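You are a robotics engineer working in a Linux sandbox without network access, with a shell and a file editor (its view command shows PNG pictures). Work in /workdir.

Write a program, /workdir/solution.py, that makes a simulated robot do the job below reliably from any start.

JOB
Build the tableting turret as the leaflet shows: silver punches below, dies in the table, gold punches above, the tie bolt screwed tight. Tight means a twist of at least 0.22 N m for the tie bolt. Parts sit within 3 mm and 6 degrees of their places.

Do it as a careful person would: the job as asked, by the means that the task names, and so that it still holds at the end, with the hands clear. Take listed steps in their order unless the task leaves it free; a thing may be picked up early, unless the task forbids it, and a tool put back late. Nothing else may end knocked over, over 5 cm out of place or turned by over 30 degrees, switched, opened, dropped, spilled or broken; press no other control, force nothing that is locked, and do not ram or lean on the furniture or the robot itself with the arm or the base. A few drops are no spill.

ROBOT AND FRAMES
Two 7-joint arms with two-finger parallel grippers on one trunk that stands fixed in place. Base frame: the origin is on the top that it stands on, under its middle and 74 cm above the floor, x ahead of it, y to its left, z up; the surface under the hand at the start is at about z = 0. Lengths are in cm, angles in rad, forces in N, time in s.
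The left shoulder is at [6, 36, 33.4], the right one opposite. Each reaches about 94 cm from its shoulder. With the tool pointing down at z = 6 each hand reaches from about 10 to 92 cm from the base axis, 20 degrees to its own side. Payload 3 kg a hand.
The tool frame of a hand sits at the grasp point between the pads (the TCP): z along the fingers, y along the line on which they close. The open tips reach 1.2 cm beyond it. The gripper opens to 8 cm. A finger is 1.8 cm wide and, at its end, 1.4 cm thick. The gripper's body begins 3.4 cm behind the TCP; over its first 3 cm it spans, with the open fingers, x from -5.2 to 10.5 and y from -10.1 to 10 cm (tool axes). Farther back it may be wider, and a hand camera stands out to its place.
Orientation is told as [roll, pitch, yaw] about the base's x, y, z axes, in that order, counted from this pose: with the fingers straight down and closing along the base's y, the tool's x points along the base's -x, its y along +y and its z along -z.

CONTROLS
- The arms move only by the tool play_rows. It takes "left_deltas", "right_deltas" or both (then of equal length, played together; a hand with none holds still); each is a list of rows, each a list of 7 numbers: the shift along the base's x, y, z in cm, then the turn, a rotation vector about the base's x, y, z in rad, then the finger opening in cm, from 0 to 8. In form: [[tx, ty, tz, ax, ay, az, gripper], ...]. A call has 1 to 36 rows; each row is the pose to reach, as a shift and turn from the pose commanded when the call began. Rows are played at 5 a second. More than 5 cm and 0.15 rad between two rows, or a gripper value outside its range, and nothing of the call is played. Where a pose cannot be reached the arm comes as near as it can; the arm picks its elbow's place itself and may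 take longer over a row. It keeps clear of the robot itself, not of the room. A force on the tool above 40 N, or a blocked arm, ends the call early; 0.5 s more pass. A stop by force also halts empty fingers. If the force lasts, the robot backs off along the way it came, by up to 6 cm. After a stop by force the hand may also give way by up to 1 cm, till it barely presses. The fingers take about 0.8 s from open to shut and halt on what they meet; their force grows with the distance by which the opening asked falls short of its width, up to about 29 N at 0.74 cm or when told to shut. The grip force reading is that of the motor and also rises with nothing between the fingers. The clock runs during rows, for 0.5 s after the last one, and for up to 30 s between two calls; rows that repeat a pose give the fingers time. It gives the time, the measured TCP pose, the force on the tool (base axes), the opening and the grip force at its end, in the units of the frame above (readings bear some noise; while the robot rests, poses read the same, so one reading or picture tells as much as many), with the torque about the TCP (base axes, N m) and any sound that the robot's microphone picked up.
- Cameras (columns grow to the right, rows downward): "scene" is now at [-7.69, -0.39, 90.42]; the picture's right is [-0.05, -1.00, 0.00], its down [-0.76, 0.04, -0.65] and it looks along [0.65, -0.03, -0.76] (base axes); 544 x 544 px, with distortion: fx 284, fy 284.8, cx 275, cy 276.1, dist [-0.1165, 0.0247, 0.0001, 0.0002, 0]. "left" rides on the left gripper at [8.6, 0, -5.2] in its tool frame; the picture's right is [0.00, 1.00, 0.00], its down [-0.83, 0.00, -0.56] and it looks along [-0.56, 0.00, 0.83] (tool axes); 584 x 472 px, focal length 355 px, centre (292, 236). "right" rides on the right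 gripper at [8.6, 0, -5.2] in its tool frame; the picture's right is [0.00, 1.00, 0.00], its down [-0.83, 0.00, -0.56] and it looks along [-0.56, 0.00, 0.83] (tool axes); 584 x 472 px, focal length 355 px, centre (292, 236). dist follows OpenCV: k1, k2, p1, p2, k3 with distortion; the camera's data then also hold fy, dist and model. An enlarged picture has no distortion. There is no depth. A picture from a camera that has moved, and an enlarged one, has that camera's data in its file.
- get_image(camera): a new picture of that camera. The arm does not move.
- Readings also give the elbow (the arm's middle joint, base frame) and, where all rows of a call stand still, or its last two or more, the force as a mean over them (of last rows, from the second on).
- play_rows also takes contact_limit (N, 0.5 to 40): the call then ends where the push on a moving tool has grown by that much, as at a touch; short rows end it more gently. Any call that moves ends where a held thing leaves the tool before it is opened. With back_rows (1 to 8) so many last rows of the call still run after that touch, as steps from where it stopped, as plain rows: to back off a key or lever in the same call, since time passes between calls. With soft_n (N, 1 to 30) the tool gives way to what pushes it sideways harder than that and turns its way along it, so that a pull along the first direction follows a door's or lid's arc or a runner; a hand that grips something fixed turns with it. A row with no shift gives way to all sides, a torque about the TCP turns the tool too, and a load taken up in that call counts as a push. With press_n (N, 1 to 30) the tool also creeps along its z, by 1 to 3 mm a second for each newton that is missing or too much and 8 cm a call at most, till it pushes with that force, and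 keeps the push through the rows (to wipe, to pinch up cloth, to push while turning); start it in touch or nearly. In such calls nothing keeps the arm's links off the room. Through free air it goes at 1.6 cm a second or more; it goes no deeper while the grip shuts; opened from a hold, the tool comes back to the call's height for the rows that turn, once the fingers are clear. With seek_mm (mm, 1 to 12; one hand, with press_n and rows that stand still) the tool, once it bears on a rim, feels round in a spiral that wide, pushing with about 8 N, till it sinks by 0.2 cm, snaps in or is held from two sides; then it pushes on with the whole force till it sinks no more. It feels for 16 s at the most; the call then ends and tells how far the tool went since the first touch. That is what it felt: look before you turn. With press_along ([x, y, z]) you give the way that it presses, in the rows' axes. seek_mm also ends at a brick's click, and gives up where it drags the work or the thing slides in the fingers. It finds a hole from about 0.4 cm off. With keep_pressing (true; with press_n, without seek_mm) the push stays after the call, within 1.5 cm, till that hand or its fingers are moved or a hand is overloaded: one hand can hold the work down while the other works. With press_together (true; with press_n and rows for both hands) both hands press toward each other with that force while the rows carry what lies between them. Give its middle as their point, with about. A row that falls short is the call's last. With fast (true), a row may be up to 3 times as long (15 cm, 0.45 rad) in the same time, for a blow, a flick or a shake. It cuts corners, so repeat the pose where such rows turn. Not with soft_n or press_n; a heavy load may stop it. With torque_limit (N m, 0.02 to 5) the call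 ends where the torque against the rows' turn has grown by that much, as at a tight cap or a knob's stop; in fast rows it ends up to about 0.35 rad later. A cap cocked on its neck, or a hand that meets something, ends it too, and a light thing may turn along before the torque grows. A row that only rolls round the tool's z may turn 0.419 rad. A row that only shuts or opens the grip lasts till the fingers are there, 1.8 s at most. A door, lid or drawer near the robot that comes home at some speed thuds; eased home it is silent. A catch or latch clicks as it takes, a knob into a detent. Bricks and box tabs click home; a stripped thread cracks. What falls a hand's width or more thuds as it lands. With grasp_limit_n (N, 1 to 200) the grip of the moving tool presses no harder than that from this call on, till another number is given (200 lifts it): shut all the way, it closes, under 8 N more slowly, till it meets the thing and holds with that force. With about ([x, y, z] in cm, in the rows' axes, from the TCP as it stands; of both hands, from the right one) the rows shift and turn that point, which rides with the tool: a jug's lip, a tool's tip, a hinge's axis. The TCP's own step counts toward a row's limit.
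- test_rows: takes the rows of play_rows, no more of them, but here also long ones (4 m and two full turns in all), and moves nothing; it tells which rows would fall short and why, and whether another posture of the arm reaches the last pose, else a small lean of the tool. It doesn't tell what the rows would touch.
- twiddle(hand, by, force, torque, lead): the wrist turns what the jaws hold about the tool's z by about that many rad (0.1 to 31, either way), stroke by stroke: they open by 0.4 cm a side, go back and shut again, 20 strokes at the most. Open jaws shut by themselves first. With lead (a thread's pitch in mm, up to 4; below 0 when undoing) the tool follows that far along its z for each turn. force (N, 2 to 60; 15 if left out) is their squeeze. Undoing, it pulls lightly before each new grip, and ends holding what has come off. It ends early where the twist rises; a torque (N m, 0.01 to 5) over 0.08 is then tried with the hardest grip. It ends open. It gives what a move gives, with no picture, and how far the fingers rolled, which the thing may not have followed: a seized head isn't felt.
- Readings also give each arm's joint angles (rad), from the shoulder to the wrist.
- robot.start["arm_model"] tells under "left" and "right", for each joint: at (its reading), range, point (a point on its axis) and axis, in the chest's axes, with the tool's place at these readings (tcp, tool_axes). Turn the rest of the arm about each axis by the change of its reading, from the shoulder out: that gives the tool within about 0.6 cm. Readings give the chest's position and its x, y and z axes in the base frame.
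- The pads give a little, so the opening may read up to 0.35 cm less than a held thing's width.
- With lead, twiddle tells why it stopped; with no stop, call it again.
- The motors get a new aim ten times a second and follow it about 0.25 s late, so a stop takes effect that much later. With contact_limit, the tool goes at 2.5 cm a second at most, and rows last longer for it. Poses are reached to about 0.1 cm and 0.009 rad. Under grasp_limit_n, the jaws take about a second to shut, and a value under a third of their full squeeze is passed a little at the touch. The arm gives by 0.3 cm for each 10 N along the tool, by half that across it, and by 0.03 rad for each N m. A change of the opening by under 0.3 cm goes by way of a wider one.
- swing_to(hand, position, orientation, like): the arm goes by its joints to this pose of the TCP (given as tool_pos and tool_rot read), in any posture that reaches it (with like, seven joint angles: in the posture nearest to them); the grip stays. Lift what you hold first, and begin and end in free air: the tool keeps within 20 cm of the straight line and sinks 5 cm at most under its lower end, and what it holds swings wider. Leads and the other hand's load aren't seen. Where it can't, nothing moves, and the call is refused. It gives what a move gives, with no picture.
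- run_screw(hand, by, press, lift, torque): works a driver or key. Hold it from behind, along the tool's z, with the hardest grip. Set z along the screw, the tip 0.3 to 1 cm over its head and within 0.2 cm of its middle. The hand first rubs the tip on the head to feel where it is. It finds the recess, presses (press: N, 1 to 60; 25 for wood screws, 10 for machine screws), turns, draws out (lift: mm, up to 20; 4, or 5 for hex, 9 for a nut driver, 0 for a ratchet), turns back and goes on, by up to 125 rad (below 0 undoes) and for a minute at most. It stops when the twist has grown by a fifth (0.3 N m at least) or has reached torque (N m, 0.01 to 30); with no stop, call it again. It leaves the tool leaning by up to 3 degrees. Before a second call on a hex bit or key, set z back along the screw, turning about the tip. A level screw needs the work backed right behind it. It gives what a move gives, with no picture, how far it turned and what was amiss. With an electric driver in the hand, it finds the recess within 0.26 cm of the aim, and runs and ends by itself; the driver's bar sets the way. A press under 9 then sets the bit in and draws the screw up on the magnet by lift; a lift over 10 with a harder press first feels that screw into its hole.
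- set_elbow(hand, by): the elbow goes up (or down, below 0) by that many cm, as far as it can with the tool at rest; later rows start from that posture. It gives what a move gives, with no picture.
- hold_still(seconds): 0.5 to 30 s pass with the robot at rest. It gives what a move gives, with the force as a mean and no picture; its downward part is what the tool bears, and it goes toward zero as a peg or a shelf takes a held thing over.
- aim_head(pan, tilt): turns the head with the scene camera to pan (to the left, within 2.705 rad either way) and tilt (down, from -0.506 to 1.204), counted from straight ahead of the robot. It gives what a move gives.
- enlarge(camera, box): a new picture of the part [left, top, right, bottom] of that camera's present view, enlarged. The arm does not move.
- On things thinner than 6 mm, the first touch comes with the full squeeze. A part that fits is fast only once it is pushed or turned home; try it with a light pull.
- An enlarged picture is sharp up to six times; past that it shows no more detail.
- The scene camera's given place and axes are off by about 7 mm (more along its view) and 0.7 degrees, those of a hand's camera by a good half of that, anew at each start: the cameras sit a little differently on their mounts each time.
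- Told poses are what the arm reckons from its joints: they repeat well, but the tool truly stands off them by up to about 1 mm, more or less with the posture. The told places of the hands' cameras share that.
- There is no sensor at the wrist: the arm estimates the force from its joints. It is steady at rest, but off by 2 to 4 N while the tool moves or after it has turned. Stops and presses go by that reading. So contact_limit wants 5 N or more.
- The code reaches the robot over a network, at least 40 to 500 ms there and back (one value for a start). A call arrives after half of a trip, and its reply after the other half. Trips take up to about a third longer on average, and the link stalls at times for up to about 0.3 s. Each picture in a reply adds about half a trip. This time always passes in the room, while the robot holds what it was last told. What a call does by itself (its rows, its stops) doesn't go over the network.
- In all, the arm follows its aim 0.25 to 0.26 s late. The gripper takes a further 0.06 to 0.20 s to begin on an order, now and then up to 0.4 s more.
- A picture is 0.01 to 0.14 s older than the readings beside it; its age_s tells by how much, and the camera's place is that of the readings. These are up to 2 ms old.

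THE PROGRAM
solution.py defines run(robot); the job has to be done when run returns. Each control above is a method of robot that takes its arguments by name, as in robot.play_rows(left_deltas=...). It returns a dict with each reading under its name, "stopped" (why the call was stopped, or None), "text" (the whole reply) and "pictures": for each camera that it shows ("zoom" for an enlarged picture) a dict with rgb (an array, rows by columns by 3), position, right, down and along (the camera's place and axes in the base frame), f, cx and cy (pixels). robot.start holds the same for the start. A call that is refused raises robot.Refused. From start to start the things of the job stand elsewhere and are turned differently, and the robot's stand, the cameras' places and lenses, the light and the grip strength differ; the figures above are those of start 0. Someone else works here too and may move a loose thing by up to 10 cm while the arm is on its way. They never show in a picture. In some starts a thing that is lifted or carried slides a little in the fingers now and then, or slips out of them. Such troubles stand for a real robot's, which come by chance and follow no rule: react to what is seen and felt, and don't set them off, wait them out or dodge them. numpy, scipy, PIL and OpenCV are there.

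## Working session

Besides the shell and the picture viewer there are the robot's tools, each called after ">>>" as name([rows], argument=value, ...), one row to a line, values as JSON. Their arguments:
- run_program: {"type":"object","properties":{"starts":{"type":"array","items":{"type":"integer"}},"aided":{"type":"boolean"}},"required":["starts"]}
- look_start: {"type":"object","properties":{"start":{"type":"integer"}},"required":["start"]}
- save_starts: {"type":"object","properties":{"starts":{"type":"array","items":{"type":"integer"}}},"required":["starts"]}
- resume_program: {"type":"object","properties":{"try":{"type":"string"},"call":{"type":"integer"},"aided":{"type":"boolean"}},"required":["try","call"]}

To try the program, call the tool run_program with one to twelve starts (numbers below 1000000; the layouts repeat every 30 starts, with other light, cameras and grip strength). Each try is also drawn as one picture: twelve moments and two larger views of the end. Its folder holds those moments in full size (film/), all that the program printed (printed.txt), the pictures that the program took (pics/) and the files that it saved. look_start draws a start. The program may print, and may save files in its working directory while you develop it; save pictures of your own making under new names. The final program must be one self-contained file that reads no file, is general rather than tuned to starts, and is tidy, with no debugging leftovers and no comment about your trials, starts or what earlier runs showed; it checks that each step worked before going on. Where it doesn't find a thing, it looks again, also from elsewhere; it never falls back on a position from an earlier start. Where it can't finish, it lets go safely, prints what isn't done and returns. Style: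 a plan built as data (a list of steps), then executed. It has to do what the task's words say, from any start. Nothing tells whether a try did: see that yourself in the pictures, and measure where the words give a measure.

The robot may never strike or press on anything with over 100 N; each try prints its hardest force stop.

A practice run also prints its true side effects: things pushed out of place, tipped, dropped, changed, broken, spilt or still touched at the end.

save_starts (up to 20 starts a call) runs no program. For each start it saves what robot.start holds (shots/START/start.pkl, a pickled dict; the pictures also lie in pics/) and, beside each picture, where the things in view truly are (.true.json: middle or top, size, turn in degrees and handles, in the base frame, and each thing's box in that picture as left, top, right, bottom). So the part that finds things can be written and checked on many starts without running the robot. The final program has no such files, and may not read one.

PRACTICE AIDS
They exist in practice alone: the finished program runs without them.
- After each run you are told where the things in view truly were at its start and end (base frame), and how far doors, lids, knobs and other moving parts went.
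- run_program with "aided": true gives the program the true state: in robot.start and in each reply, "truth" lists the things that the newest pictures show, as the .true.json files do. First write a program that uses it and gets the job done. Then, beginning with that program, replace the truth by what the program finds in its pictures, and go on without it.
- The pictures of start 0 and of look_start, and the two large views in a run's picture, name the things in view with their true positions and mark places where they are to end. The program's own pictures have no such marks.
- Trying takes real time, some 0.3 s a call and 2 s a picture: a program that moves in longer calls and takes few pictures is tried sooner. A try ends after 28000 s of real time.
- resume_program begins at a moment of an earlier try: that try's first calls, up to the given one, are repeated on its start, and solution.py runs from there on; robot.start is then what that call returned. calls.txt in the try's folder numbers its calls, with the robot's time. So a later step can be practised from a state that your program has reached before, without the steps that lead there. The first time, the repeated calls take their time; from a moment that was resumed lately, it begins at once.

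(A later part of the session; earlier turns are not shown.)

```bash
cd /workdir; cat src/a_head.py src/b_things.py
```

```text
"""Builds the tableting turret: lower punches, die table, dies, guide, tie bolt, upper punches.

Lengths are in cm and angles in rad. A pose is a 4 x 4 matrix in the base frame. A part's own
frame stands at the middle of its underside, with z up as it sits in the finished turret.
"""
import heapq
from collections import Counter
from contextlib import suppress
from copy import copy
from dataclasses import dataclass, replace

import cv2
import numpy as np
from scipy import fft, ndimage
from scipy.sparse import csgraph
from scipy.spatial.transform import Rotation

X, Y, Z = np.eye(3)
QUARTER = np.pi / 2
BENCH = np.array([[-5.0, -56.0], [104.0, 56.0]])        # the part of the bench that the hands can reach


class Trouble(Exception):
    """A step did not work out; it may be tried again once the things that it lost track of are found."""

    def __init__(self, what, *lost):
        super().__init__(what)
        self.lost = lost


# ---------------------------------------------------------------- poses

def unit(v):
    return v / np.maximum(np.linalg.norm(v, axis=-1, keepdims=True), 1e-12)


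def pose(position=(0, 0, 0), axes=np.eye(3)):
    T = np.eye(4)
    T[:3, :3], T[:3, 3] = axes, position
    return T


def turn(rotvec):
    return pose(axes=Rotation.from_rotvec(rotvec).as_matrix())


def shifts(way, first, last, step):
    return np.array([pose(length * way) for length in np.arange(first, last + 1e-6, step)])


def rotvec(T):
    return Rotation.from_matrix(T[:3, :3]).as_rotvec()


def apply(T, points):
    """Points (n x 3) carried by one pose or by a stack of poses."""
    return np.asarray(points, float) @ np.swapaxes(T[..., :3, :3], -1, -2) + T[..., None, :3, 3]


def heading(T):
    return np.arctan2(T[1, 0], T[0, 0])


def roll_pitch_yaw(T):
    level = turn(-heading(T) * Z) @ T
    roll, pitch = np.arctan2(-level[1, 2], level[1, 1]), np.arctan2(-level[2, 0], level[0, 0])
    return [float(roll), float(pitch), float(heading(T))]


def lean(T):
    return np.arccos(np.clip(T[2, 2], -1, 1))


def wrap(angle, period=2 * np.pi):
    return (angle + period / 2) % period - period / 2


def around(count):
    return np.arange(count) * 2 * np.pi / count


def cheapest(spots, costs, spacing, count):
    """The indices of the cheapest spots that lie at least so far apart."""
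    chosen, costs = [], costs.copy()
    while len(chosen) < count and np.isfinite(costs.min()):
        chosen.append(costs.argmin())
        costs[norm(spots - spots[chosen[-1]], axis=1) < spacing] = np.inf
    return chosen


def spots_in(area, step):
    xs, ys = (np.arange(low, high + 1e-6, step) for low, high in np.transpose(area))
    return np.array([(x, y, 0) for x in xs for y in ys])


inv = np.linalg.inv
norm = np.linalg.norm
DOWN = pose(axes=np.diag([-1.0, 1.0, -1.0]))


# ---------------------------------------------------------------- the things of the job

PITCH_RADIUS = 3.8          # the four stations stand on this circle
RACK_PITCH = 5.5
PUNCH_LENGTH = 13.34
SLOT_FLOOR, TRAY_FLOOR = 0.8, 0.4
STATIONS = [PITCH_RADIUS * np.array([np.cos(a), np.sin(a), 0]) for a in around(4)]


@dataclass(eq=False)
class Kind:
    """The shape of a thing, and the edges by which it is found."""
    name: str
    face: float                 # height of the face that shows best from above
    period: float = 0.0         # turn about z after which it looks the same; 0 if it is round
    stack: tuple = ()           # round sections: radius, bottom, top
    boxes: tuple = ()           # square sections: pose, half sizes
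    rings: tuple = ()           # round edges: x, y, z, radius
    corners: tuple = ()         # a closed run of straight edges
    sides: tuple = ()           # round sections whose outline shows
    pockets: tuple = ()         # round edges through which one can look a little way down
    tipped: object = None       # the kind whose edges it shows when it does not stand upright
    hue: str = "grey"
    grid: float = 0.14          # cell size for searching

    def __post_init__(self):
        points, ways = [np.empty((0, 3))], [np.empty((0, 3))]
        for x, y, z, radius in self.rings:
            a = around(int(20 + 10 * radius))
            points.append(np.c_[x + radius * np.cos(a), y + radius * np.sin(a), z + 0 * a])
            ways.append(np.c_[-np.sin(a), np.cos(a), 0 * a])
        for a, b in zip(self.corners, np.roll(self.corners, -1, axis=0)):
            points.append(np.linspace(a, b, int(norm(b - a) * 2.5))[1:-1])
            ways.append(unit(b - a) + 0 * points[-1])
        self.points, self.ways = np.vstack(points), np.vstack(ways)
        self.height = self.stack[-1][2] if self.stack else self.face
        self.radius = max([0] + [r for r, _, _ in self.stack] + [norm(T[:3, 3]) + norm(half) for T, half in self.boxes])
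        self.size = np.hypot(self.radius, self.height / 2)
        self.balls = np.array([ball for section in self.stack for ball in fill(*section)]).reshape(-1, 4)


def fill(radius, bottom, top):
    """Balls (x, y, z, radius) that stand for a round section."""
    r = min(radius, (top - bottom) / 2)
    return [((radius - r) * np.cos(a), (radius - r) * np.sin(a), z, r)
            for z in np.linspace(bottom + r, top - r, int(np.ceil((top - bottom - 2 * r) / 1.3 + 0.99)))
            for a in around(1 if r == radius else int(4 + 2 * radius))]


def stations(z, radius):
    return tuple((x, y, z, radius) for x, y, _ in STATIONS)


def block(name, length, width, height, floor=None, **more):
    """A square block; given the height of a floor, a tray with a rim."""
    half = np.array([length, width, height]) / 2
    corners = [(x * half[0], y * half[1], height) for x, y in ((1, 1), (-1, 1), (-1, -1), (1, -1))]
    boxes = [(pose(), np.r_[half[:2], floor or height])]
    for way in (X, -X, Y, -Y) if floor else ():
        boxes.append((pose((half - 0.2) * way + half * Z), np.where(way, 0.2, half)))
    return Kind(name, height, boxes=tuple(boxes), corners=corners, grid=0.3, **more)


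BASE = Kind("turret base", 3.6, QUARTER, grid=0.2,
            stack=((7.5, 0, 1.2), (5.8, 1.2, 3.6), (1.5, 3.6, 12.44), (1.2, 12.44, 13.14)),
            rings=((0, 0, 1.2, 7.37), (0, 0, 3.6, 5.75), (0, 0, 12.44, 1.5), (0, 0, 13.14, 0.54))
            + stations(3.6, 1.42))
TABLE = Kind("die table", 3.0, QUARTER, grid=0.2,
             stack=((5.8, 0, 3.0), (1.5, 3.0, 7.0), (1.2, 7.0, 7.7)),
             rings=((0, 0, 3.0, 5.75), (0, 0, 7.0, 1.46), (0, 0, 7.65, 0.49)) + stations(3.0, 1.6),
             pockets=stations(3.0, 1.5))
GUIDE = Kind("punch guide", 2.2, QUARTER, hue="blue", grid=0.2,
             stack=((5.4, 0, 2.2), (1.5, 2.2, 4.4)),
             rings=((0, 0, 2.2, 5.36), (0, 0, 4.4, 1.46), (0, 0, 4.35, 0.48)) + stations(2.15, 1.05))
LOWER = Kind("lower punch", PUNCH_LENGTH,
             stack=((1.25, 0, 0.7), (0.95, 0.7, 10.4), (0.55, 10.4, PUNCH_LENGTH)),
             rings=((0, 0, PUNCH_LENGTH - 0.05, 0.5), (0, 0, 0.3, 1.25)),
             sides=((0.96, 1.2, 9.8), (0.55, 11.0, 13.2)))
UPPER = Kind("upper punch", PUNCH_LENGTH, hue="gold",
             stack=((0.55, 0, 2.6), (0.95, 2.6, 12.6), (1.25, 12.6, PUNCH_LENGTH)),
             rings=((0, 0, PUNCH_LENGTH - 0.08, 1.2), (0, 0, 0.03, 0.53)),
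             sides=((0.96, 3.4, 12.1), (0.55, 0.2, 2.0)))
TIPPED_DIE = Kind("tipped die", 2.22, rings=tuple((0, 0, z, radius) for z in (0, 2.22) for radius in (1.46, 0.57)),
                  sides=3 * ((1.51, 0.2, 2.0),))
DIE = Kind("ring die", 2.22, tipped=TIPPED_DIE, grid=0.12,
           stack=((1.51, 0, 2.22),), rings=((0, 0, 2.22, 1.46), (0, 0, 2.22, 0.57)), sides=((1.51, 0.2, 2.0),))
DIE_BORE = Kind("bore of a die", 2.22, rings=((0, 0, 2.22, 0.57),))
DIE_FACE = Kind("even face of a die", 2.22, rings=((0, 0, 2.22, 0.95), (0, 0, 2.22, 1.1)))
BOLT = Kind("tie bolt", 13.7, grid=0.18,
            stack=((0.4, 0, 11.25), (1.08, 11.25, 11.9), (1.8, 11.9, 13.7)),
            rings=((0, 0, 13.65, 1.72), (0, 0, 11.95, 1.72), (0, 0, 11.25, 1.05), (0, 0, 11.2, 0.4), (0, 0, 0, 0.3)),
            sides=((0.37, 0.2, 11.2), (1.75, 12.0, 13.6)))
PLATES, RODS = (BASE, TABLE, GUIDE), (LOWER, UPPER, BOLT)
LOWER_SLOTS = (np.arange(4) - 1.5) * RACK_PITCH
UPPER_SLOTS, BOLT_SLOT = (np.arange(4) - 2) * RACK_PITCH, 2 * RACK_PITCH
LOWER_RACK = block("lower punch block", 22.4, 6.5, 3.0, period=np.pi,
                   rings=tuple((x, 0, 3.0, 1.42) for x in LOWER_SLOTS))
UPPER_RACK = block("upper punch block", 27.8, 6.5, 5.35, period=2 * np.pi, hue="grey or gold",
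                   rings=tuple((x, 0, 5.35, 1.08) for x in UPPER_SLOTS) + ((BOLT_SLOT, 0, 5.35, 0.52),))
TRAY = block("tray", 14.0, 13.0, 1.0, TRAY_FLOOR, period=np.pi, hue="blue")
LEAFLET = Kind("leaflet", 0.0, 2 * np.pi, grid=0.5,
               corners=((-21, 0, 0), (21, 0, 0), (21, 15, 26.4), (-21, 15, 26.4)),
               boxes=((pose((0, 9.24, 12.21)) @ turn(1.054 * X), np.array([21, 15.2, 2])),))
BEHIND_LEAFLET = Kind("what the leaflet hides", 0.0, boxes=((pose((0, 20, 12)), np.array([17, 5, 12])),
                                                            (pose((0, 32, 13)), np.array([27, 8, 13]))))
UNSEEN = Kind("what has not been seen yet", 0.0, boxes=((pose((62, 0, -20)), np.array([46, 56, 20])),))
POLE = Kind("head pole", 0.0, stack=((5.2, 0, 5),),
            boxes=((pose((-4, 0, 7)), np.array([9.5, 3.8, 3])),
                   (pose((-5, 0, 50)) @ turn(-0.056 * Y), np.array([3.4, 3.4, 48]))))
PEDESTAL = Kind("arm pedestal", 0.0, stack=((10.2, 0, 14), (9, 14, 39)),
                boxes=((pose((-5, 0, 0)), np.array([9, 11, 3])), (pose((-6, 0, 5)), np.array([8, 10, 5]))))


@dataclass(frozen=True)
class Seat:
    """Where a kind of part goes in the turret."""
    height: float               # of its underside
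    guide: Kind                 # the plate whose hole or spigot it meets first
    depth: float                # how far it goes on from there
    count: int = 1


SEATS = {LOWER: Seat(1.2, BASE, 2.4, 4), TABLE: Seat(12.44, BASE, 2.2), DIE: Seat(13.22, TABLE, 2.22, 4),
         GUIDE: Seat(19.44, TABLE, 0.7), BOLT: Seat(13.0, GUIDE, 10.85), UPPER: Seat(14.54, GUIDE, 7.1, 4)}
SLOTS = {LOWER: (LOWER_RACK, LOWER_SLOTS), UPPER: (UPPER_RACK, UPPER_SLOTS), BOLT: (UPPER_RACK, [BOLT_SLOT])}
STOCK = {LOWER_RACK: LOWER, UPPER_RACK: UPPER}


@dataclass(eq=False)
class Place:
    """Where a part may rest: in a hole of a host, or on the bench."""
    offset: np.ndarray
    host: object = None         # the turret base or a rack
    depth: float = 0.0          # how far the part goes in

    @property
    def pose(self):
        return self.host.pose @ self.offset if self.host else self.offset


@dataclass(eq=False)
class Thing:
    kind: Kind
    pose: np.ndarray
    place: Place = None         # the hole that it sits in
    support: float = 0.0        # how well the last pictures bore it out, up to 1
    losses: int = 0             # how often it had to be found again

    @property
    def host(self):
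        return self.place and self.place.host

    @property
    def middle(self):
        return apply(self.pose, [self.kind.height / 2 * Z])[0]

    @property
    def upright(self):
        return lean(self.pose) < 0.35

    def edges(self, eye):
        """Points on the edges and outline that may show from the eye, and the edges' directions."""
        kind = self.kind if self.upright else self.kind.tipped or self.kind
        points, ways = [kind.points], [kind.ways]
        to_eye = apply(inv(self.pose), [eye])[0] * [1, 1, 0]
        for radius, bottom, top in kind.sides:
            share = radius / max(norm(to_eye), 1e-6)
            if share < 0.5:
                heights = np.linspace(bottom, top, int(4 + 4 * (top - bottom)))[:, None] * Z
                for side in np.array([-1, 1]) * np.sqrt(1 - share ** 2):
                    points.append(heights + radius * (share * unit(to_eye) + side * np.cross(Z, unit(to_eye))))
                    ways.append(Z + 0 * heights)
        return apply(self.pose, np.vstack(points)), np.vstack(ways) @ self.pose[:3, :3].T

    def hides(self, points, eye, grow):
        """Which points lie behind this thing, grown by so much, as seen from the eye."""
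        back = inv(self.pose)
        hidden = np.zeros(len(points), bool)
        start = apply(back, points)
        way = apply(back, [eye]) - start + 1e-9
        for *centre, radius in self.kind.pockets if grow > 0 else ():
            mouth = start + way * (centre[2] + 2 * grow - start[:, 2:]).clip(0) / way[:, 2:]
            inside = np.maximum(norm(start - centre, axis=1), norm(mouth - centre, axis=1)) < radius
            start[inside] = mouth[inside]
        a, b = (way[:, :2] ** 2).sum(1), (start[:, :2] * way[:, :2]).sum(1)
        for radius, bottom, top in self.kind.stack:
            root = np.sqrt(np.maximum(0, b * b - a * ((start[:, :2] ** 2).sum(1) - (radius + grow) ** 2)))
            ends = (np.array([[bottom - grow], [top + grow]]) - start[:, 2]) / way[:, 2]
            leaves = np.minimum((-b + root) / a, ends.max(0)).clip(None, 1)
            hidden |= np.maximum((-b - root) / a, ends.min(0)).clip(0) < leaves
        for place, half in self.kind.boxes:
            start = apply(inv(place) @ back, points)
            way = apply(inv(place) @ back, [eye]) - start + 1e-9
            ends = (np.array([-half - grow, half + grow])[:, None] - start) / way
            hidden |= ends.min(0).max(1).clip(0) < ends.max(0).min(1).clip(None, 1)
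        return hidden

    def distance(self, points):
        """Signed distance of points from the thing's surface."""
        local = apply(inv(self.pose), points)
        away = np.hypot(local[..., 0], local[..., 1])
        outs = [np.stack([away - r, np.abs(local[..., 2] - (a + b) / 2) - (b - a) / 2], -1)
                for r, a, b in self.kind.stack]
        outs += [np.abs(apply(inv(place), local)) - half for place, half in self.kind.boxes]
        return np.min([norm(out.clip(0), axis=-1) + out.max(-1).clip(None, 0) for out in outs], axis=0)


def slots(rack, kind):
    return [Place(pose((x, 0, SLOT_FLOOR)), rack, rack.kind.face - SLOT_FLOOR) for x in SLOTS[kind][1]]


def deviation(thing, other_pose):
    """How far the ends and the rim of a part are from where they would be in the other pose."""
    miss = inv(other_pose) @ thing.pose
    ends = np.array([0 * Z, thing.kind.height * Z])
    spin = abs(wrap(heading(miss), thing.kind.period)) if thing.kind.period else 0
    return max(*norm(apply(miss, ends) - ends, axis=1), PITCH_RADIUS * spin, 6 * lean(miss))


def lying(kind):
    """The pose in which a rod or a die rests on its side, its middle over the origin."""
    rims = np.array([(radius, z) for radius, bottom, top in kind.stack for z in (bottom, top)])
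    slopes = np.linspace(-0.2, 0.2, 401)[:, None]
    heights = (rims[:, 0] * np.cos(slopes) - (rims[:, 1] - kind.height / 2) * np.sin(slopes)).max(1)
    return pose(heights.min() * Z) @ turn((QUARTER - slopes[heights.argmin(), 0]) * Y) @ pose(-kind.height / 2 * Z)
```

```bash
cd /workdir; cat src/d_vision.py
```

```text
# ---------------------------------------------------------------- seeing

# How far a fit may move a thing: x, y, z and the turns about them.
ON_TABLE = np.array([3, 3, 1e-4, 1e-5, 1e-5, 0.3])
IN_HOLE = np.array([0.02, 0.02, 1, 1e-5, 1e-5, 0.02])
AT_HOME = np.array([0.02, 0.02, 0.02, 1e-5, 1e-5, 0.02])
IN_HAND = np.array([0.01, 0.1, 0.5, 0.004, 0.08, 0.05])
FREE = np.array([1, 1, 1, 0.15, 0.15, 0.15])
LEANS = np.array([turn(angle * np.array([np.cos(a), np.sin(a), 0]))
                  for angle in np.arange(0, 0.33, 0.015) for a in around(int(1 + 360 * angle))])
TUMBLES = [turn(a * Z) @ turn(tilt * Y)
           for tilt in np.linspace(0, QUARTER, 9) for a in around(int(1 + 32 * np.sin(tilt)))]
MOUNT_ERROR = np.array([0.4, 0.4, 0.4, 0.007, 0.007, 0.007, 0.005])     # shift, turn, focal length
EDGE_STRENGTH = 5.0         # grey levels a pixel, summed over the colours, from which an edge counts


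class Lens:
    """A hand camera: its place on the tool as told, and how it truly differs from that."""

    def __init__(self, told, tool):
        self.told_mount = inv(tool) @ camera_pose(told)
        self.f, self.centre = told["f"], np.array([told["cx"], told["cy"]])
        self.size = np.array(told["rgb"].shape[1::-1])
        self.error = np.zeros(7)

    @property
    def offset(self):
        return pose(self.error[:3]) @ turn(self.error[3:6])

    @property
    def mount(self):
        return self.told_mount @ self.offset


def camera_pose(told):
    axes = np.array([told["right"], told["down"], told["along"]]).T
    return pose(told["position"], Rotation.from_matrix(axes).as_matrix())


class Picture:
    """A hand camera's picture, with its gradients and the part of it that the fingers leave free."""

    def __init__(self, told, lens, opening):
        self.lens, self.told_pose = lens, camera_pose(told)
        self.told_f, self.centre = told["f"], np.array([told["cx"], told["cy"]]) - 0.5
        self.rgb = cv2.GaussianBlur(np.asarray(told["rgb"], np.float32), (0, 0), 0.7)
        self.gx, self.gy = gradients(self.rgb)
        self.free = np.zeros(self.rgb.shape[:2], np.uint8)
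        self.free[3:-3, 3:-3] = 1
        tool = self.told_pose @ inv(lens.told_mount)
        pad = [(x, y, z) for x in (-1.05, 1.05) for y in (-0.12, 1.55) for z in (-1.15, 1.35)]
        shank = [(x, y + out, z) for x in (-1.25, 1.25) for y in (0.7, 1.7) for out, z in ((0, -1), (1.3, -3.4))]
        for side in (-1, 1):
            for piece in (pad, shank):
                corners = self.project(apply(tool, (np.array(piece) + opening / 2 * Y) * [1, side, 1]))
                cv2.fillConvexPoly(self.free, cv2.convexHull(corners.astype(np.int32)), 0)

    @property
    def pose(self):
        return self.told_pose @ self.lens.offset

    @property
    def eye(self):
        return self.pose[:3, 3]

    @property
    def f(self):
        return self.told_f * (1 + self.lens.error[6])

    @property
    def matrix(self):
        return np.array([[self.f, 0, self.centre[0]], [0, self.f, self.centre[1]], [0, 0, 1]]) @ inv(self.pose)[:3]

    def rays(self, pixels):
        return np.c_[(pixels - self.centre) / self.f, np.ones(len(pixels))]

    def project(self, points):
        matrix = self.matrix
        image = points @ matrix[:, :3].T + matrix[:, 3]
        return np.where(image[..., 2:] > 0.5, image[..., :2] / np.maximum(image[..., 2:], 0.5), -1e4)

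    def sample(self, image, points):
        pixels = self.project(points).astype(np.float32)
        values = cv2.remap(image, pixels.reshape(len(points), -1, 2), None, cv2.INTER_LINEAR)
        return values.reshape(points.shape[:-1] + image.shape[2:])

    def edge_strength(self, points, ways):
        """How strongly the picture shows edges that run these ways at these points."""
        along = unit(self.project(points + 0.01 * ways) - self.project(points))
        gx, gy = self.sample(self.gx, points), self.sample(self.gy, points)
        across = gx * along[..., 1:] - gy * along[..., :1]
        return np.sqrt((3 * across ** 2 - 2 * (gx ** 2 + gy ** 2)).sum(-1).clip(0))

    def hue(self, points):
        """The colour that most of these points show."""
        red, green, blue = self.sample(self.rgb, points).T + 8
        if np.mean(blue > 1.55 * red) > 0.55:
            return "blue"
        return "gold" if np.mean((red > 1.45 * blue) & (green > 1.25 * blue)) > 0.3 else "grey"

    def from_above(self, z, corner, cells, grid):
        """Edge directions, as doubled angles, on a grid that lies level at height z."""
        to_world = np.array([[grid, 0, corner[0]], [0, grid, corner[1]], [0, 0, z], [0, 0, 1]])
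        warp = self.matrix @ to_world
        flags = cv2.INTER_LINEAR | cv2.WARP_INVERSE_MAP
        blur = 0.45 * grid * self.told_f / max(self.eye[2] - z, 5)
        flat = cv2.warpPerspective(cv2.GaussianBlur(self.rgb, (0, 0), blur), warp, cells, flags=flags)
        seen = cv2.erode(cv2.warpPerspective(self.free, warp, cells, flags=flags), np.ones((3, 3), np.uint8))
        seen &= warp[2, 0] * np.arange(cells[0]) + warp[2, 1] * np.arange(cells[1])[:, None] + warp[2, 2] > 0
        gx, gy = gradients(flat)
        doubled = ((gx + 1j * gy) ** 2).sum(-1)
        return (seen * doubled / ((gx ** 2 + gy ** 2).sum(-1) + (2 * EDGE_STRENGTH) ** 2)).astype(np.complex64)


def gradients(rgb):
    return cv2.Scharr(rgb, -1, 1, 0) / 32, cv2.Scharr(rgb, -1, 0, 1) / 32


def visible_edges(picture, thing, others):
    """The thing's edge points that the picture should show, their directions, and their share of all."""
    eye = picture.eye
    points, ways = thing.edges(eye)
    facing = ~thing.hides(points, eye, -0.15)
    keep = facing & (picture.sample(picture.free, points) > 0)
    for other in others:
        if other is not thing and keep.any():
            keep &= ~other.hides(points + 0.4 * unit(eye - points), eye, 0.05)
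    return points[keep], ways[keep], keep.sum() / max(facing.sum(), 1)


def agreement(strength):
    return strength ** 3 / (strength ** 3 + EDGE_STRENGTH ** 3)


def support(picture, thing, others=()):
    """How well the picture bears out the thing's edges, and what share of them it can show."""
    points, ways, share = visible_edges(picture, thing, others)
    if len(points) < 8:
        return 0.0, 0.0
    across = unit(np.cross(points - picture.eye, ways))
    near = points[:, None] + np.linspace(-0.06, 0.06, 5)[:, None] * across[:, None]
    return float(agreement(picture.edge_strength(near, ways[:, None]).max(1)).mean()), share


def is_mere_hole(thing, pictures, others):
    """Whether what has the rim of a die lacks its bore and the even face round that."""
    if thing.kind is not DIE or lean(thing.pose) > 1:
        return False
    evidence = 0
    for picture in pictures:
        bore, share = support(picture, Thing(DIE_BORE, thing.pose), others)
        face = visible_edges(picture, Thing(DIE_FACE, thing.pose), others)[0]
        if len(face) and unit(picture.eye - thing.middle) @ thing.pose[:3, 2] > 0.5:
            slopes = norm(np.c_[picture.sample(picture.gx, face), picture.sample(picture.gy, face)], axis=1)
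            evidence += share * (bore - agreement(slopes / 2).mean() - 0.33)
    return evidence < 0.03


def scan(thing, poses, pictures, others=()):
    """Moves the thing to that one of these poses which the pictures bear out best."""
    moves, scores = poses @ inv(thing.pose), np.zeros(len(poses))
    for picture in pictures:
        points, ways, share = visible_edges(picture, thing, others)
        if share:
            turned = ways @ moves[:, :3, :3].transpose(0, 2, 1)
            scores += agreement(picture.edge_strength(apply(moves, points), turned)).sum(1)
    if scores.any():
        thing.pose = poses[scores.argmax()]


@dataclass
class Sighting:
    """Edge points of a thing, in its own frame, with the pixels at which a picture shows them."""
    picture: Picture
    thing: Thing
    points: np.ndarray
    ways: np.ndarray
    pixels: np.ndarray
    weights: np.ndarray


def sight(picture, thing, others, reach):
    """Looks across each visible edge of the thing for the edge in the picture. A list of one sighting, or none."""
    points, ways, _ = visible_edges(picture, thing, others)
    if len(points) < 8:
        return []
    pixel = norm(points - picture.eye, axis=1).mean() / picture.told_f
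    reach = max(reach, 1.5 * pixel)
    steps = np.linspace(-reach, reach, int(np.clip(4 * reach / pixel, 9, 80)))
    across = unit(np.cross(points - picture.eye, ways))
    strength = picture.edge_strength(points[:, None] + steps[:, None] * across[:, None], ways[:, None])
    strength = ndimage.gaussian_filter1d(strength, 0.8, axis=1)
    before, here, after = strength[:, :-2], strength[:, 1:-1], strength[:, 2:]
    merit = np.sqrt(here) * (here > before) * (here >= after) * np.exp(-(steps[1:-1] / reach) ** 2)
    best = np.arange(len(points)), merit.argmax(1)
    between = (after[best] - before[best]) / (4 * here[best] - 2 * before[best] - 2 * after[best] + 1e-6)
    offsets = steps[1:-1][best[1]] + between.clip(-1, 1) * (steps[1] - steps[0])
    weights = (merit[best] > 0) * here[best] ** 2 / (here[best] ** 2 + 2 * EDGE_STRENGTH ** 2)
    return [Sighting(picture, thing, apply(inv(thing.pose), points), ways @ thing.pose[:3, :3],
                     picture.project(points + offsets[:, None] * across), weights)]


def adjust(sightings, width, freedom, lenses=()):
    """Moves the sighted things, and corrects the given lenses, so that the edges meet their pixels."""
    things = list(dict.fromkeys(s.thing for s in sightings))
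    first = 6 * len(things)
    spread = np.concatenate([freedom] * len(things) + [MOUNT_ERROR] * len(lenses))
    gone = np.concatenate([np.zeros(first)] + [lens.error for lens in lenses])
    rows, offsets = [], []
    for s in sightings:
        points, camera = apply(s.thing.pose, s.points), s.picture.pose
        across = unit(np.cross(points - s.picture.eye, s.ways @ s.thing.pose[:3, :3].T))
        seen, way = apply(inv(camera), points), across @ camera[:3, :3]
        offsets.append((way * s.picture.rays(s.pixels)).sum(1) * seen[:, 2])
        row, k = np.zeros((len(points), len(gone))), 6 * things.index(s.thing)
        row[:, k:k + 6] = np.c_[across, np.cross(points - s.thing.middle, across)]
        if s.picture.lens in lenses:
            k = first + 7 * lenses.index(s.picture.lens)
            row[:, k:k + 7] = np.c_[-way, np.cross(way, seen), (way * seen)[:, :2].sum(1)]
        rows.append(row)
    rows, offsets, weights = np.vstack(rows), np.concatenate(offsets), np.concatenate([s.weights for s in sightings])
    step = np.zeros(len(gone))
    for scale in (1.0, 0.6, 0.4, 0.4):
        trust = weights / (1 + ((offsets - rows @ step) / (scale * width)) ** 2) / 0.15 ** 2
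        step = np.linalg.solve((rows.T * trust) @ rows + np.diag(spread ** -2),
                               rows.T @ (trust * offsets) - gone / spread ** 2)
    for thing, move in zip(things, step[:first].reshape(-1, 6)):
        thing.pose = pose(thing.middle + move[:3]) @ turn(move[3:]) @ pose(-thing.middle) @ thing.pose
    for lens, change in zip(lenses, step[first:].reshape(-1, 7)):
        lens.error = lens.error + change


def fit(thing, pictures, others=(), reach=0.5, freedom=ON_TABLE):
    """Moves the thing onto its edges in the pictures, and notes and returns how well they bear it out."""
    for width in np.geomspace(reach, 0.1, 5):
        sightings = [s for picture in pictures for s in sight(picture, thing, others, width)]
        if sightings:
            adjust(sightings, width, freedom)
    scores, shares = np.array([support(picture, thing, others) for picture in pictures]).T
    enough = 0.12 if thing.host else 0.5        # less needs to show of a part where one is expected
    thing.support = scores @ shares / max(shares.sum(), 1e-6) * min(1, shares.max() / enough)
    return thing.support


def fit_nearby(thing, pictures, others, reach):
    """A twin of the thing, fitted to the pictures within this reach of it."""
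    twin, others = replace(thing), [other for other in others if other is not thing]
    step = reach / np.ceil(reach / 0.15)
    moves = shifts(X, -reach, reach, step)[:, None] @ shifts(Y, -reach, reach, step)
    scan(twin, moves.reshape(-1, 4, 4) @ twin.pose, pictures, others)
    fit(twin, pictures, others, 0.25)
    return twin


def fit_lengthwise(rod, pictures, others, freedom=ON_TABLE):
    """Settles what the sides of a rod leave open: where along them it lies, and which way round."""
    side = unit(np.cross(rod.pose[:3, 2], Z + 1e-3 * X))
    half_turns = [Z, side] if freedom[3] > 0.01 else [Z]
    twins = [replace(rod, pose=pose(rod.middle) @ turn(np.pi * axis) @ pose(-rod.middle) @ rod.pose)
             for axis in [0 * Z] + half_turns]
    for twin in twins:
        scan(twin, twin.pose @ shifts(Z, -4, 4, 0.1), pictures, others)
        fit(twin, pictures, others, 0.25, freedom)
    best = max(twins, key=lambda twin: twin.support)
    rod.pose, rod.support = best.pose, best.support


def fit_freely(thing, pictures, others):
    """A twin of the thing that may lean, or lie higher up on the lines of sight of the first picture."""
    twin, eye = replace(thing, place=None), pictures[0].eye
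    if thing.kind in RODS and thing.upright:
        scan(twin, np.r_[thing.pose @ LEANS, thing.pose @ pose(13 * Z) @ LEANS @ pose(-13 * Z)], pictures, others)
    else:
        ends = apply(thing.pose, [0 * Z, thing.kind.height * Z])
        rays, poses = (eye - ends) / (eye - ends)[:, 2:], []
        for slope in np.arange(-3, 3.1, 0.15) if thing.kind in RODS else [0]:
            first, last = ends + rays * (abs(slope) + np.array([[slope], [-slope]]))
            sloped = pose((first + last) / 2) @ turn(np.cross(thing.pose[:3, 2], unit(last - first)))
            poses += list(shifts(rays.mean(0), -0.6, 9, 0.2) @ sloped @ pose(-thing.middle) @ thing.pose)
        scan(twin, np.array(poses), pictures, others)
    fit(twin, pictures, others, 0.5, FREE)
    if thing.kind in RODS and not thing.upright:
        fit_lengthwise(twin, pictures, others, FREE)
    return twin


def fit_in_hole(thing, pictures, others):
    """A twin of the thing, all the way down in its hole unless the pictures clearly show it higher up."""
    home, raised = replace(thing), replace(thing)
    scan(raised, shifts(Z, 0, thing.place.depth + 0.5, 0.05) @ thing.pose, pictures, others)
    gain = fit(raised, pictures, others, 0.2, IN_HOLE) - fit(home, pictures, others, 0.2, AT_HOME)
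    return raised if gain > 0.08 else home


def fit_in_hand(thing, tool, pictures, others):
    """A twin of a held thing, fitted as it can slide and swing midway between the fingers."""
    across, up = tool[:3, 1], thing.pose[:3, 2]
    pinch = thing.pose[:3, 3] + up * min((tool - thing.pose)[:3, 3] @ up, thing.kind.height - 0.5)
    ahead = unit(np.cross(across, up))
    frame, views = pose(pinch, np.transpose([ahead, np.cross(up, ahead), up])), list(map(copy, pictures))
    for view in views:
        view.told_pose = inv(frame) @ view.told_pose
    held, *others = (replace(other, pose=inv(frame) @ other.pose) for other in [thing, *others])
    twins = [replace(held, pose=turn(angle * Y) @ pose(-slide * Z) @ held.pose)
             for slide in (0, 0.4, 0.8) for angle in (0, -0.05, 0.05, -0.11, 0.11, -0.2, 0.2)]
    freedom = IN_HAND + (len(views) > 1) * 0.2 * np.eye(6)[0]
    best = max(twins, key=lambda twin: fit(twin, views, others, 0.3, freedom) - 0.08 * deviation(twin, held.pose))
    return replace(best, pose=frame @ pose((held.pose - best.pose)[1, 3] * Y) @ best.pose)


def correlate(spectrum, cells, marks):
    """How well edges that run as marked in these cells match a view from above, for each shift of them."""
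    kernel, cells = np.zeros_like(spectrum), np.round(cells)
    np.add.at(kernel, (cells.imag.astype(int) % kernel.shape[0], cells.real.astype(int) % kernel.shape[1]), marks)
    return fft.ifft2(spectrum * fft.fft2(kernel).conj()).real


def tumbled(kind, point, pictures, others, count):
    """Small parts, turned any way, that all these pictures may show near a point."""
    models = [Thing(kind, pose(point) @ tumble @ pose(-kind.height / 2 * Z)) for tumble in TUMBLES]
    spots = point + np.mgrid[-4:4:0.2, -4:4:0.2, -2:3:0.2].reshape(3, -1).T
    scores, corner = np.zeros((len(models), len(spots)), np.float32), point - 64 * kind.grid
    for picture in pictures:
        def cells(points):
            rays = points - picture.eye
            return (picture.eye + rays * (point - picture.eye)[2] / rays[..., 2:] - corner) @ [1, 1j, 0] / kind.grid

        spectrum = fft.fft2(picture.from_above(point[2], corner, (128, 128), kind.grid))
        rows, columns = (np.round(part).astype(int).clip(0, 127) for part in (cells(spots).imag, cells(spots).real))
        for model, score in zip(models, scores):
            points, ways = model.edges(picture.eye)
            facing = ~model.hides(points, picture.eye, -0.15)
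            marks = -facing.astype(float) * np.exp(2j * np.angle(cells(points + 0.01 * ways) - cells(points)))
            score += correlate(spectrum, cells(points) - cells(point), marks / facing.sum())[rows, columns]
    parts = [Thing(kind, pose(spots[k] - point) @ models[scores[:, k].argmax()].pose)
             for k in cheapest(spots, -scores.max(0), 0.5, count)]
    for part in parts:
        fit(part, pictures, others, 0.3, FREE)
    return parts


def candidates(kind, rest, picture, area, count):
    """Poses at which the main edges of a thing that rests so match the picture best."""
    model = Thing(kind, rest)
    points, ways = model.edges(1e3 * Z + 1e-3 * X)
    keep = ~model.hides(points, 1e3 * Z, -0.15) & (np.abs(ways[:, 2]) < 0.8)
    if model.upright:
        keep &= np.abs(points[:, 2] - rest[2, 3] - kind.face) < 0.1
    z, period = points[keep, 2].mean(), kind.period if model.upright else 2 * np.pi
    spots, marks = points[keep] @ [1, 1j, 0], -(unit(ways[keep, :2]) @ [1, 1j]) ** 2 / keep.sum()
    if kind is LEAFLET:         # its foot is a line that ends, unlike a seam in the bench
        spots, marks = np.r_[spots, spots / 3 + 22 * np.sign(spots.real)], np.r_[marks, -marks / 2]
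    corner, cells = area[0], tuple(cv2.getOptimalDFTSize(int(n)) for n in (area[1] - area[0]) / kind.grid)
    spectrum = fft.fft2(picture.from_above(z, corner, cells, kind.grid))
    best, angles = np.zeros(spectrum.shape, np.float32), np.zeros(spectrum.shape, np.float32)
    for angle in np.arange(0, period + 1e-3, 2.2 * kind.grid / np.abs(spots).max()):
        score = correlate(spectrum, spots * np.exp(1j * angle) / kind.grid, marks * np.exp(2j * angle))
        angles[score > best] = angle
        best = np.maximum(best, score)
    peaks = np.argwhere((best == ndimage.maximum_filter(best, 11)) & (best > 0.12))
    peaks = sorted(peaks, key=lambda peak: -best[tuple(peak)])[:count]
    return [pose((*(corner + peak[::-1] * kind.grid), 0)) @ turn(angles[tuple(peak)] * Z) @ rest for peak in peaks]


def skin(picture, thing, others):
    """Points on the thing that tell its colour."""
    points = visible_edges(picture, thing, others)[0]
    local = apply(inv(thing.pose), points)
    return apply(thing.pose, np.r_[local * [0.85, 0.85, 1], local * [0.45, 0.45, 1]])


def search(kind, rest, picture, area, others=(), count=8):
    """Things of this kind that the picture may show within the area."""
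    found = []
    poses = candidates(kind, rest, picture, area, count)
    if kind in (LEAFLET, UPPER_RACK):
        poses += [T @ turn(np.pi * Z) for T in poses]
    for T in poses:
        thing = Thing(kind, T)
        if fit(thing, [picture], others, 3 * kind.grid * (2 if kind is LEAFLET else 1)) > 0.3:
            if kind in RODS and not thing.upright:
                fit_lengthwise(thing, [picture], others)
            if thing.support > 0.3 and picture.hue(skin(picture, thing, others)) in kind.hue:
                found.append(thing)
    return found
```

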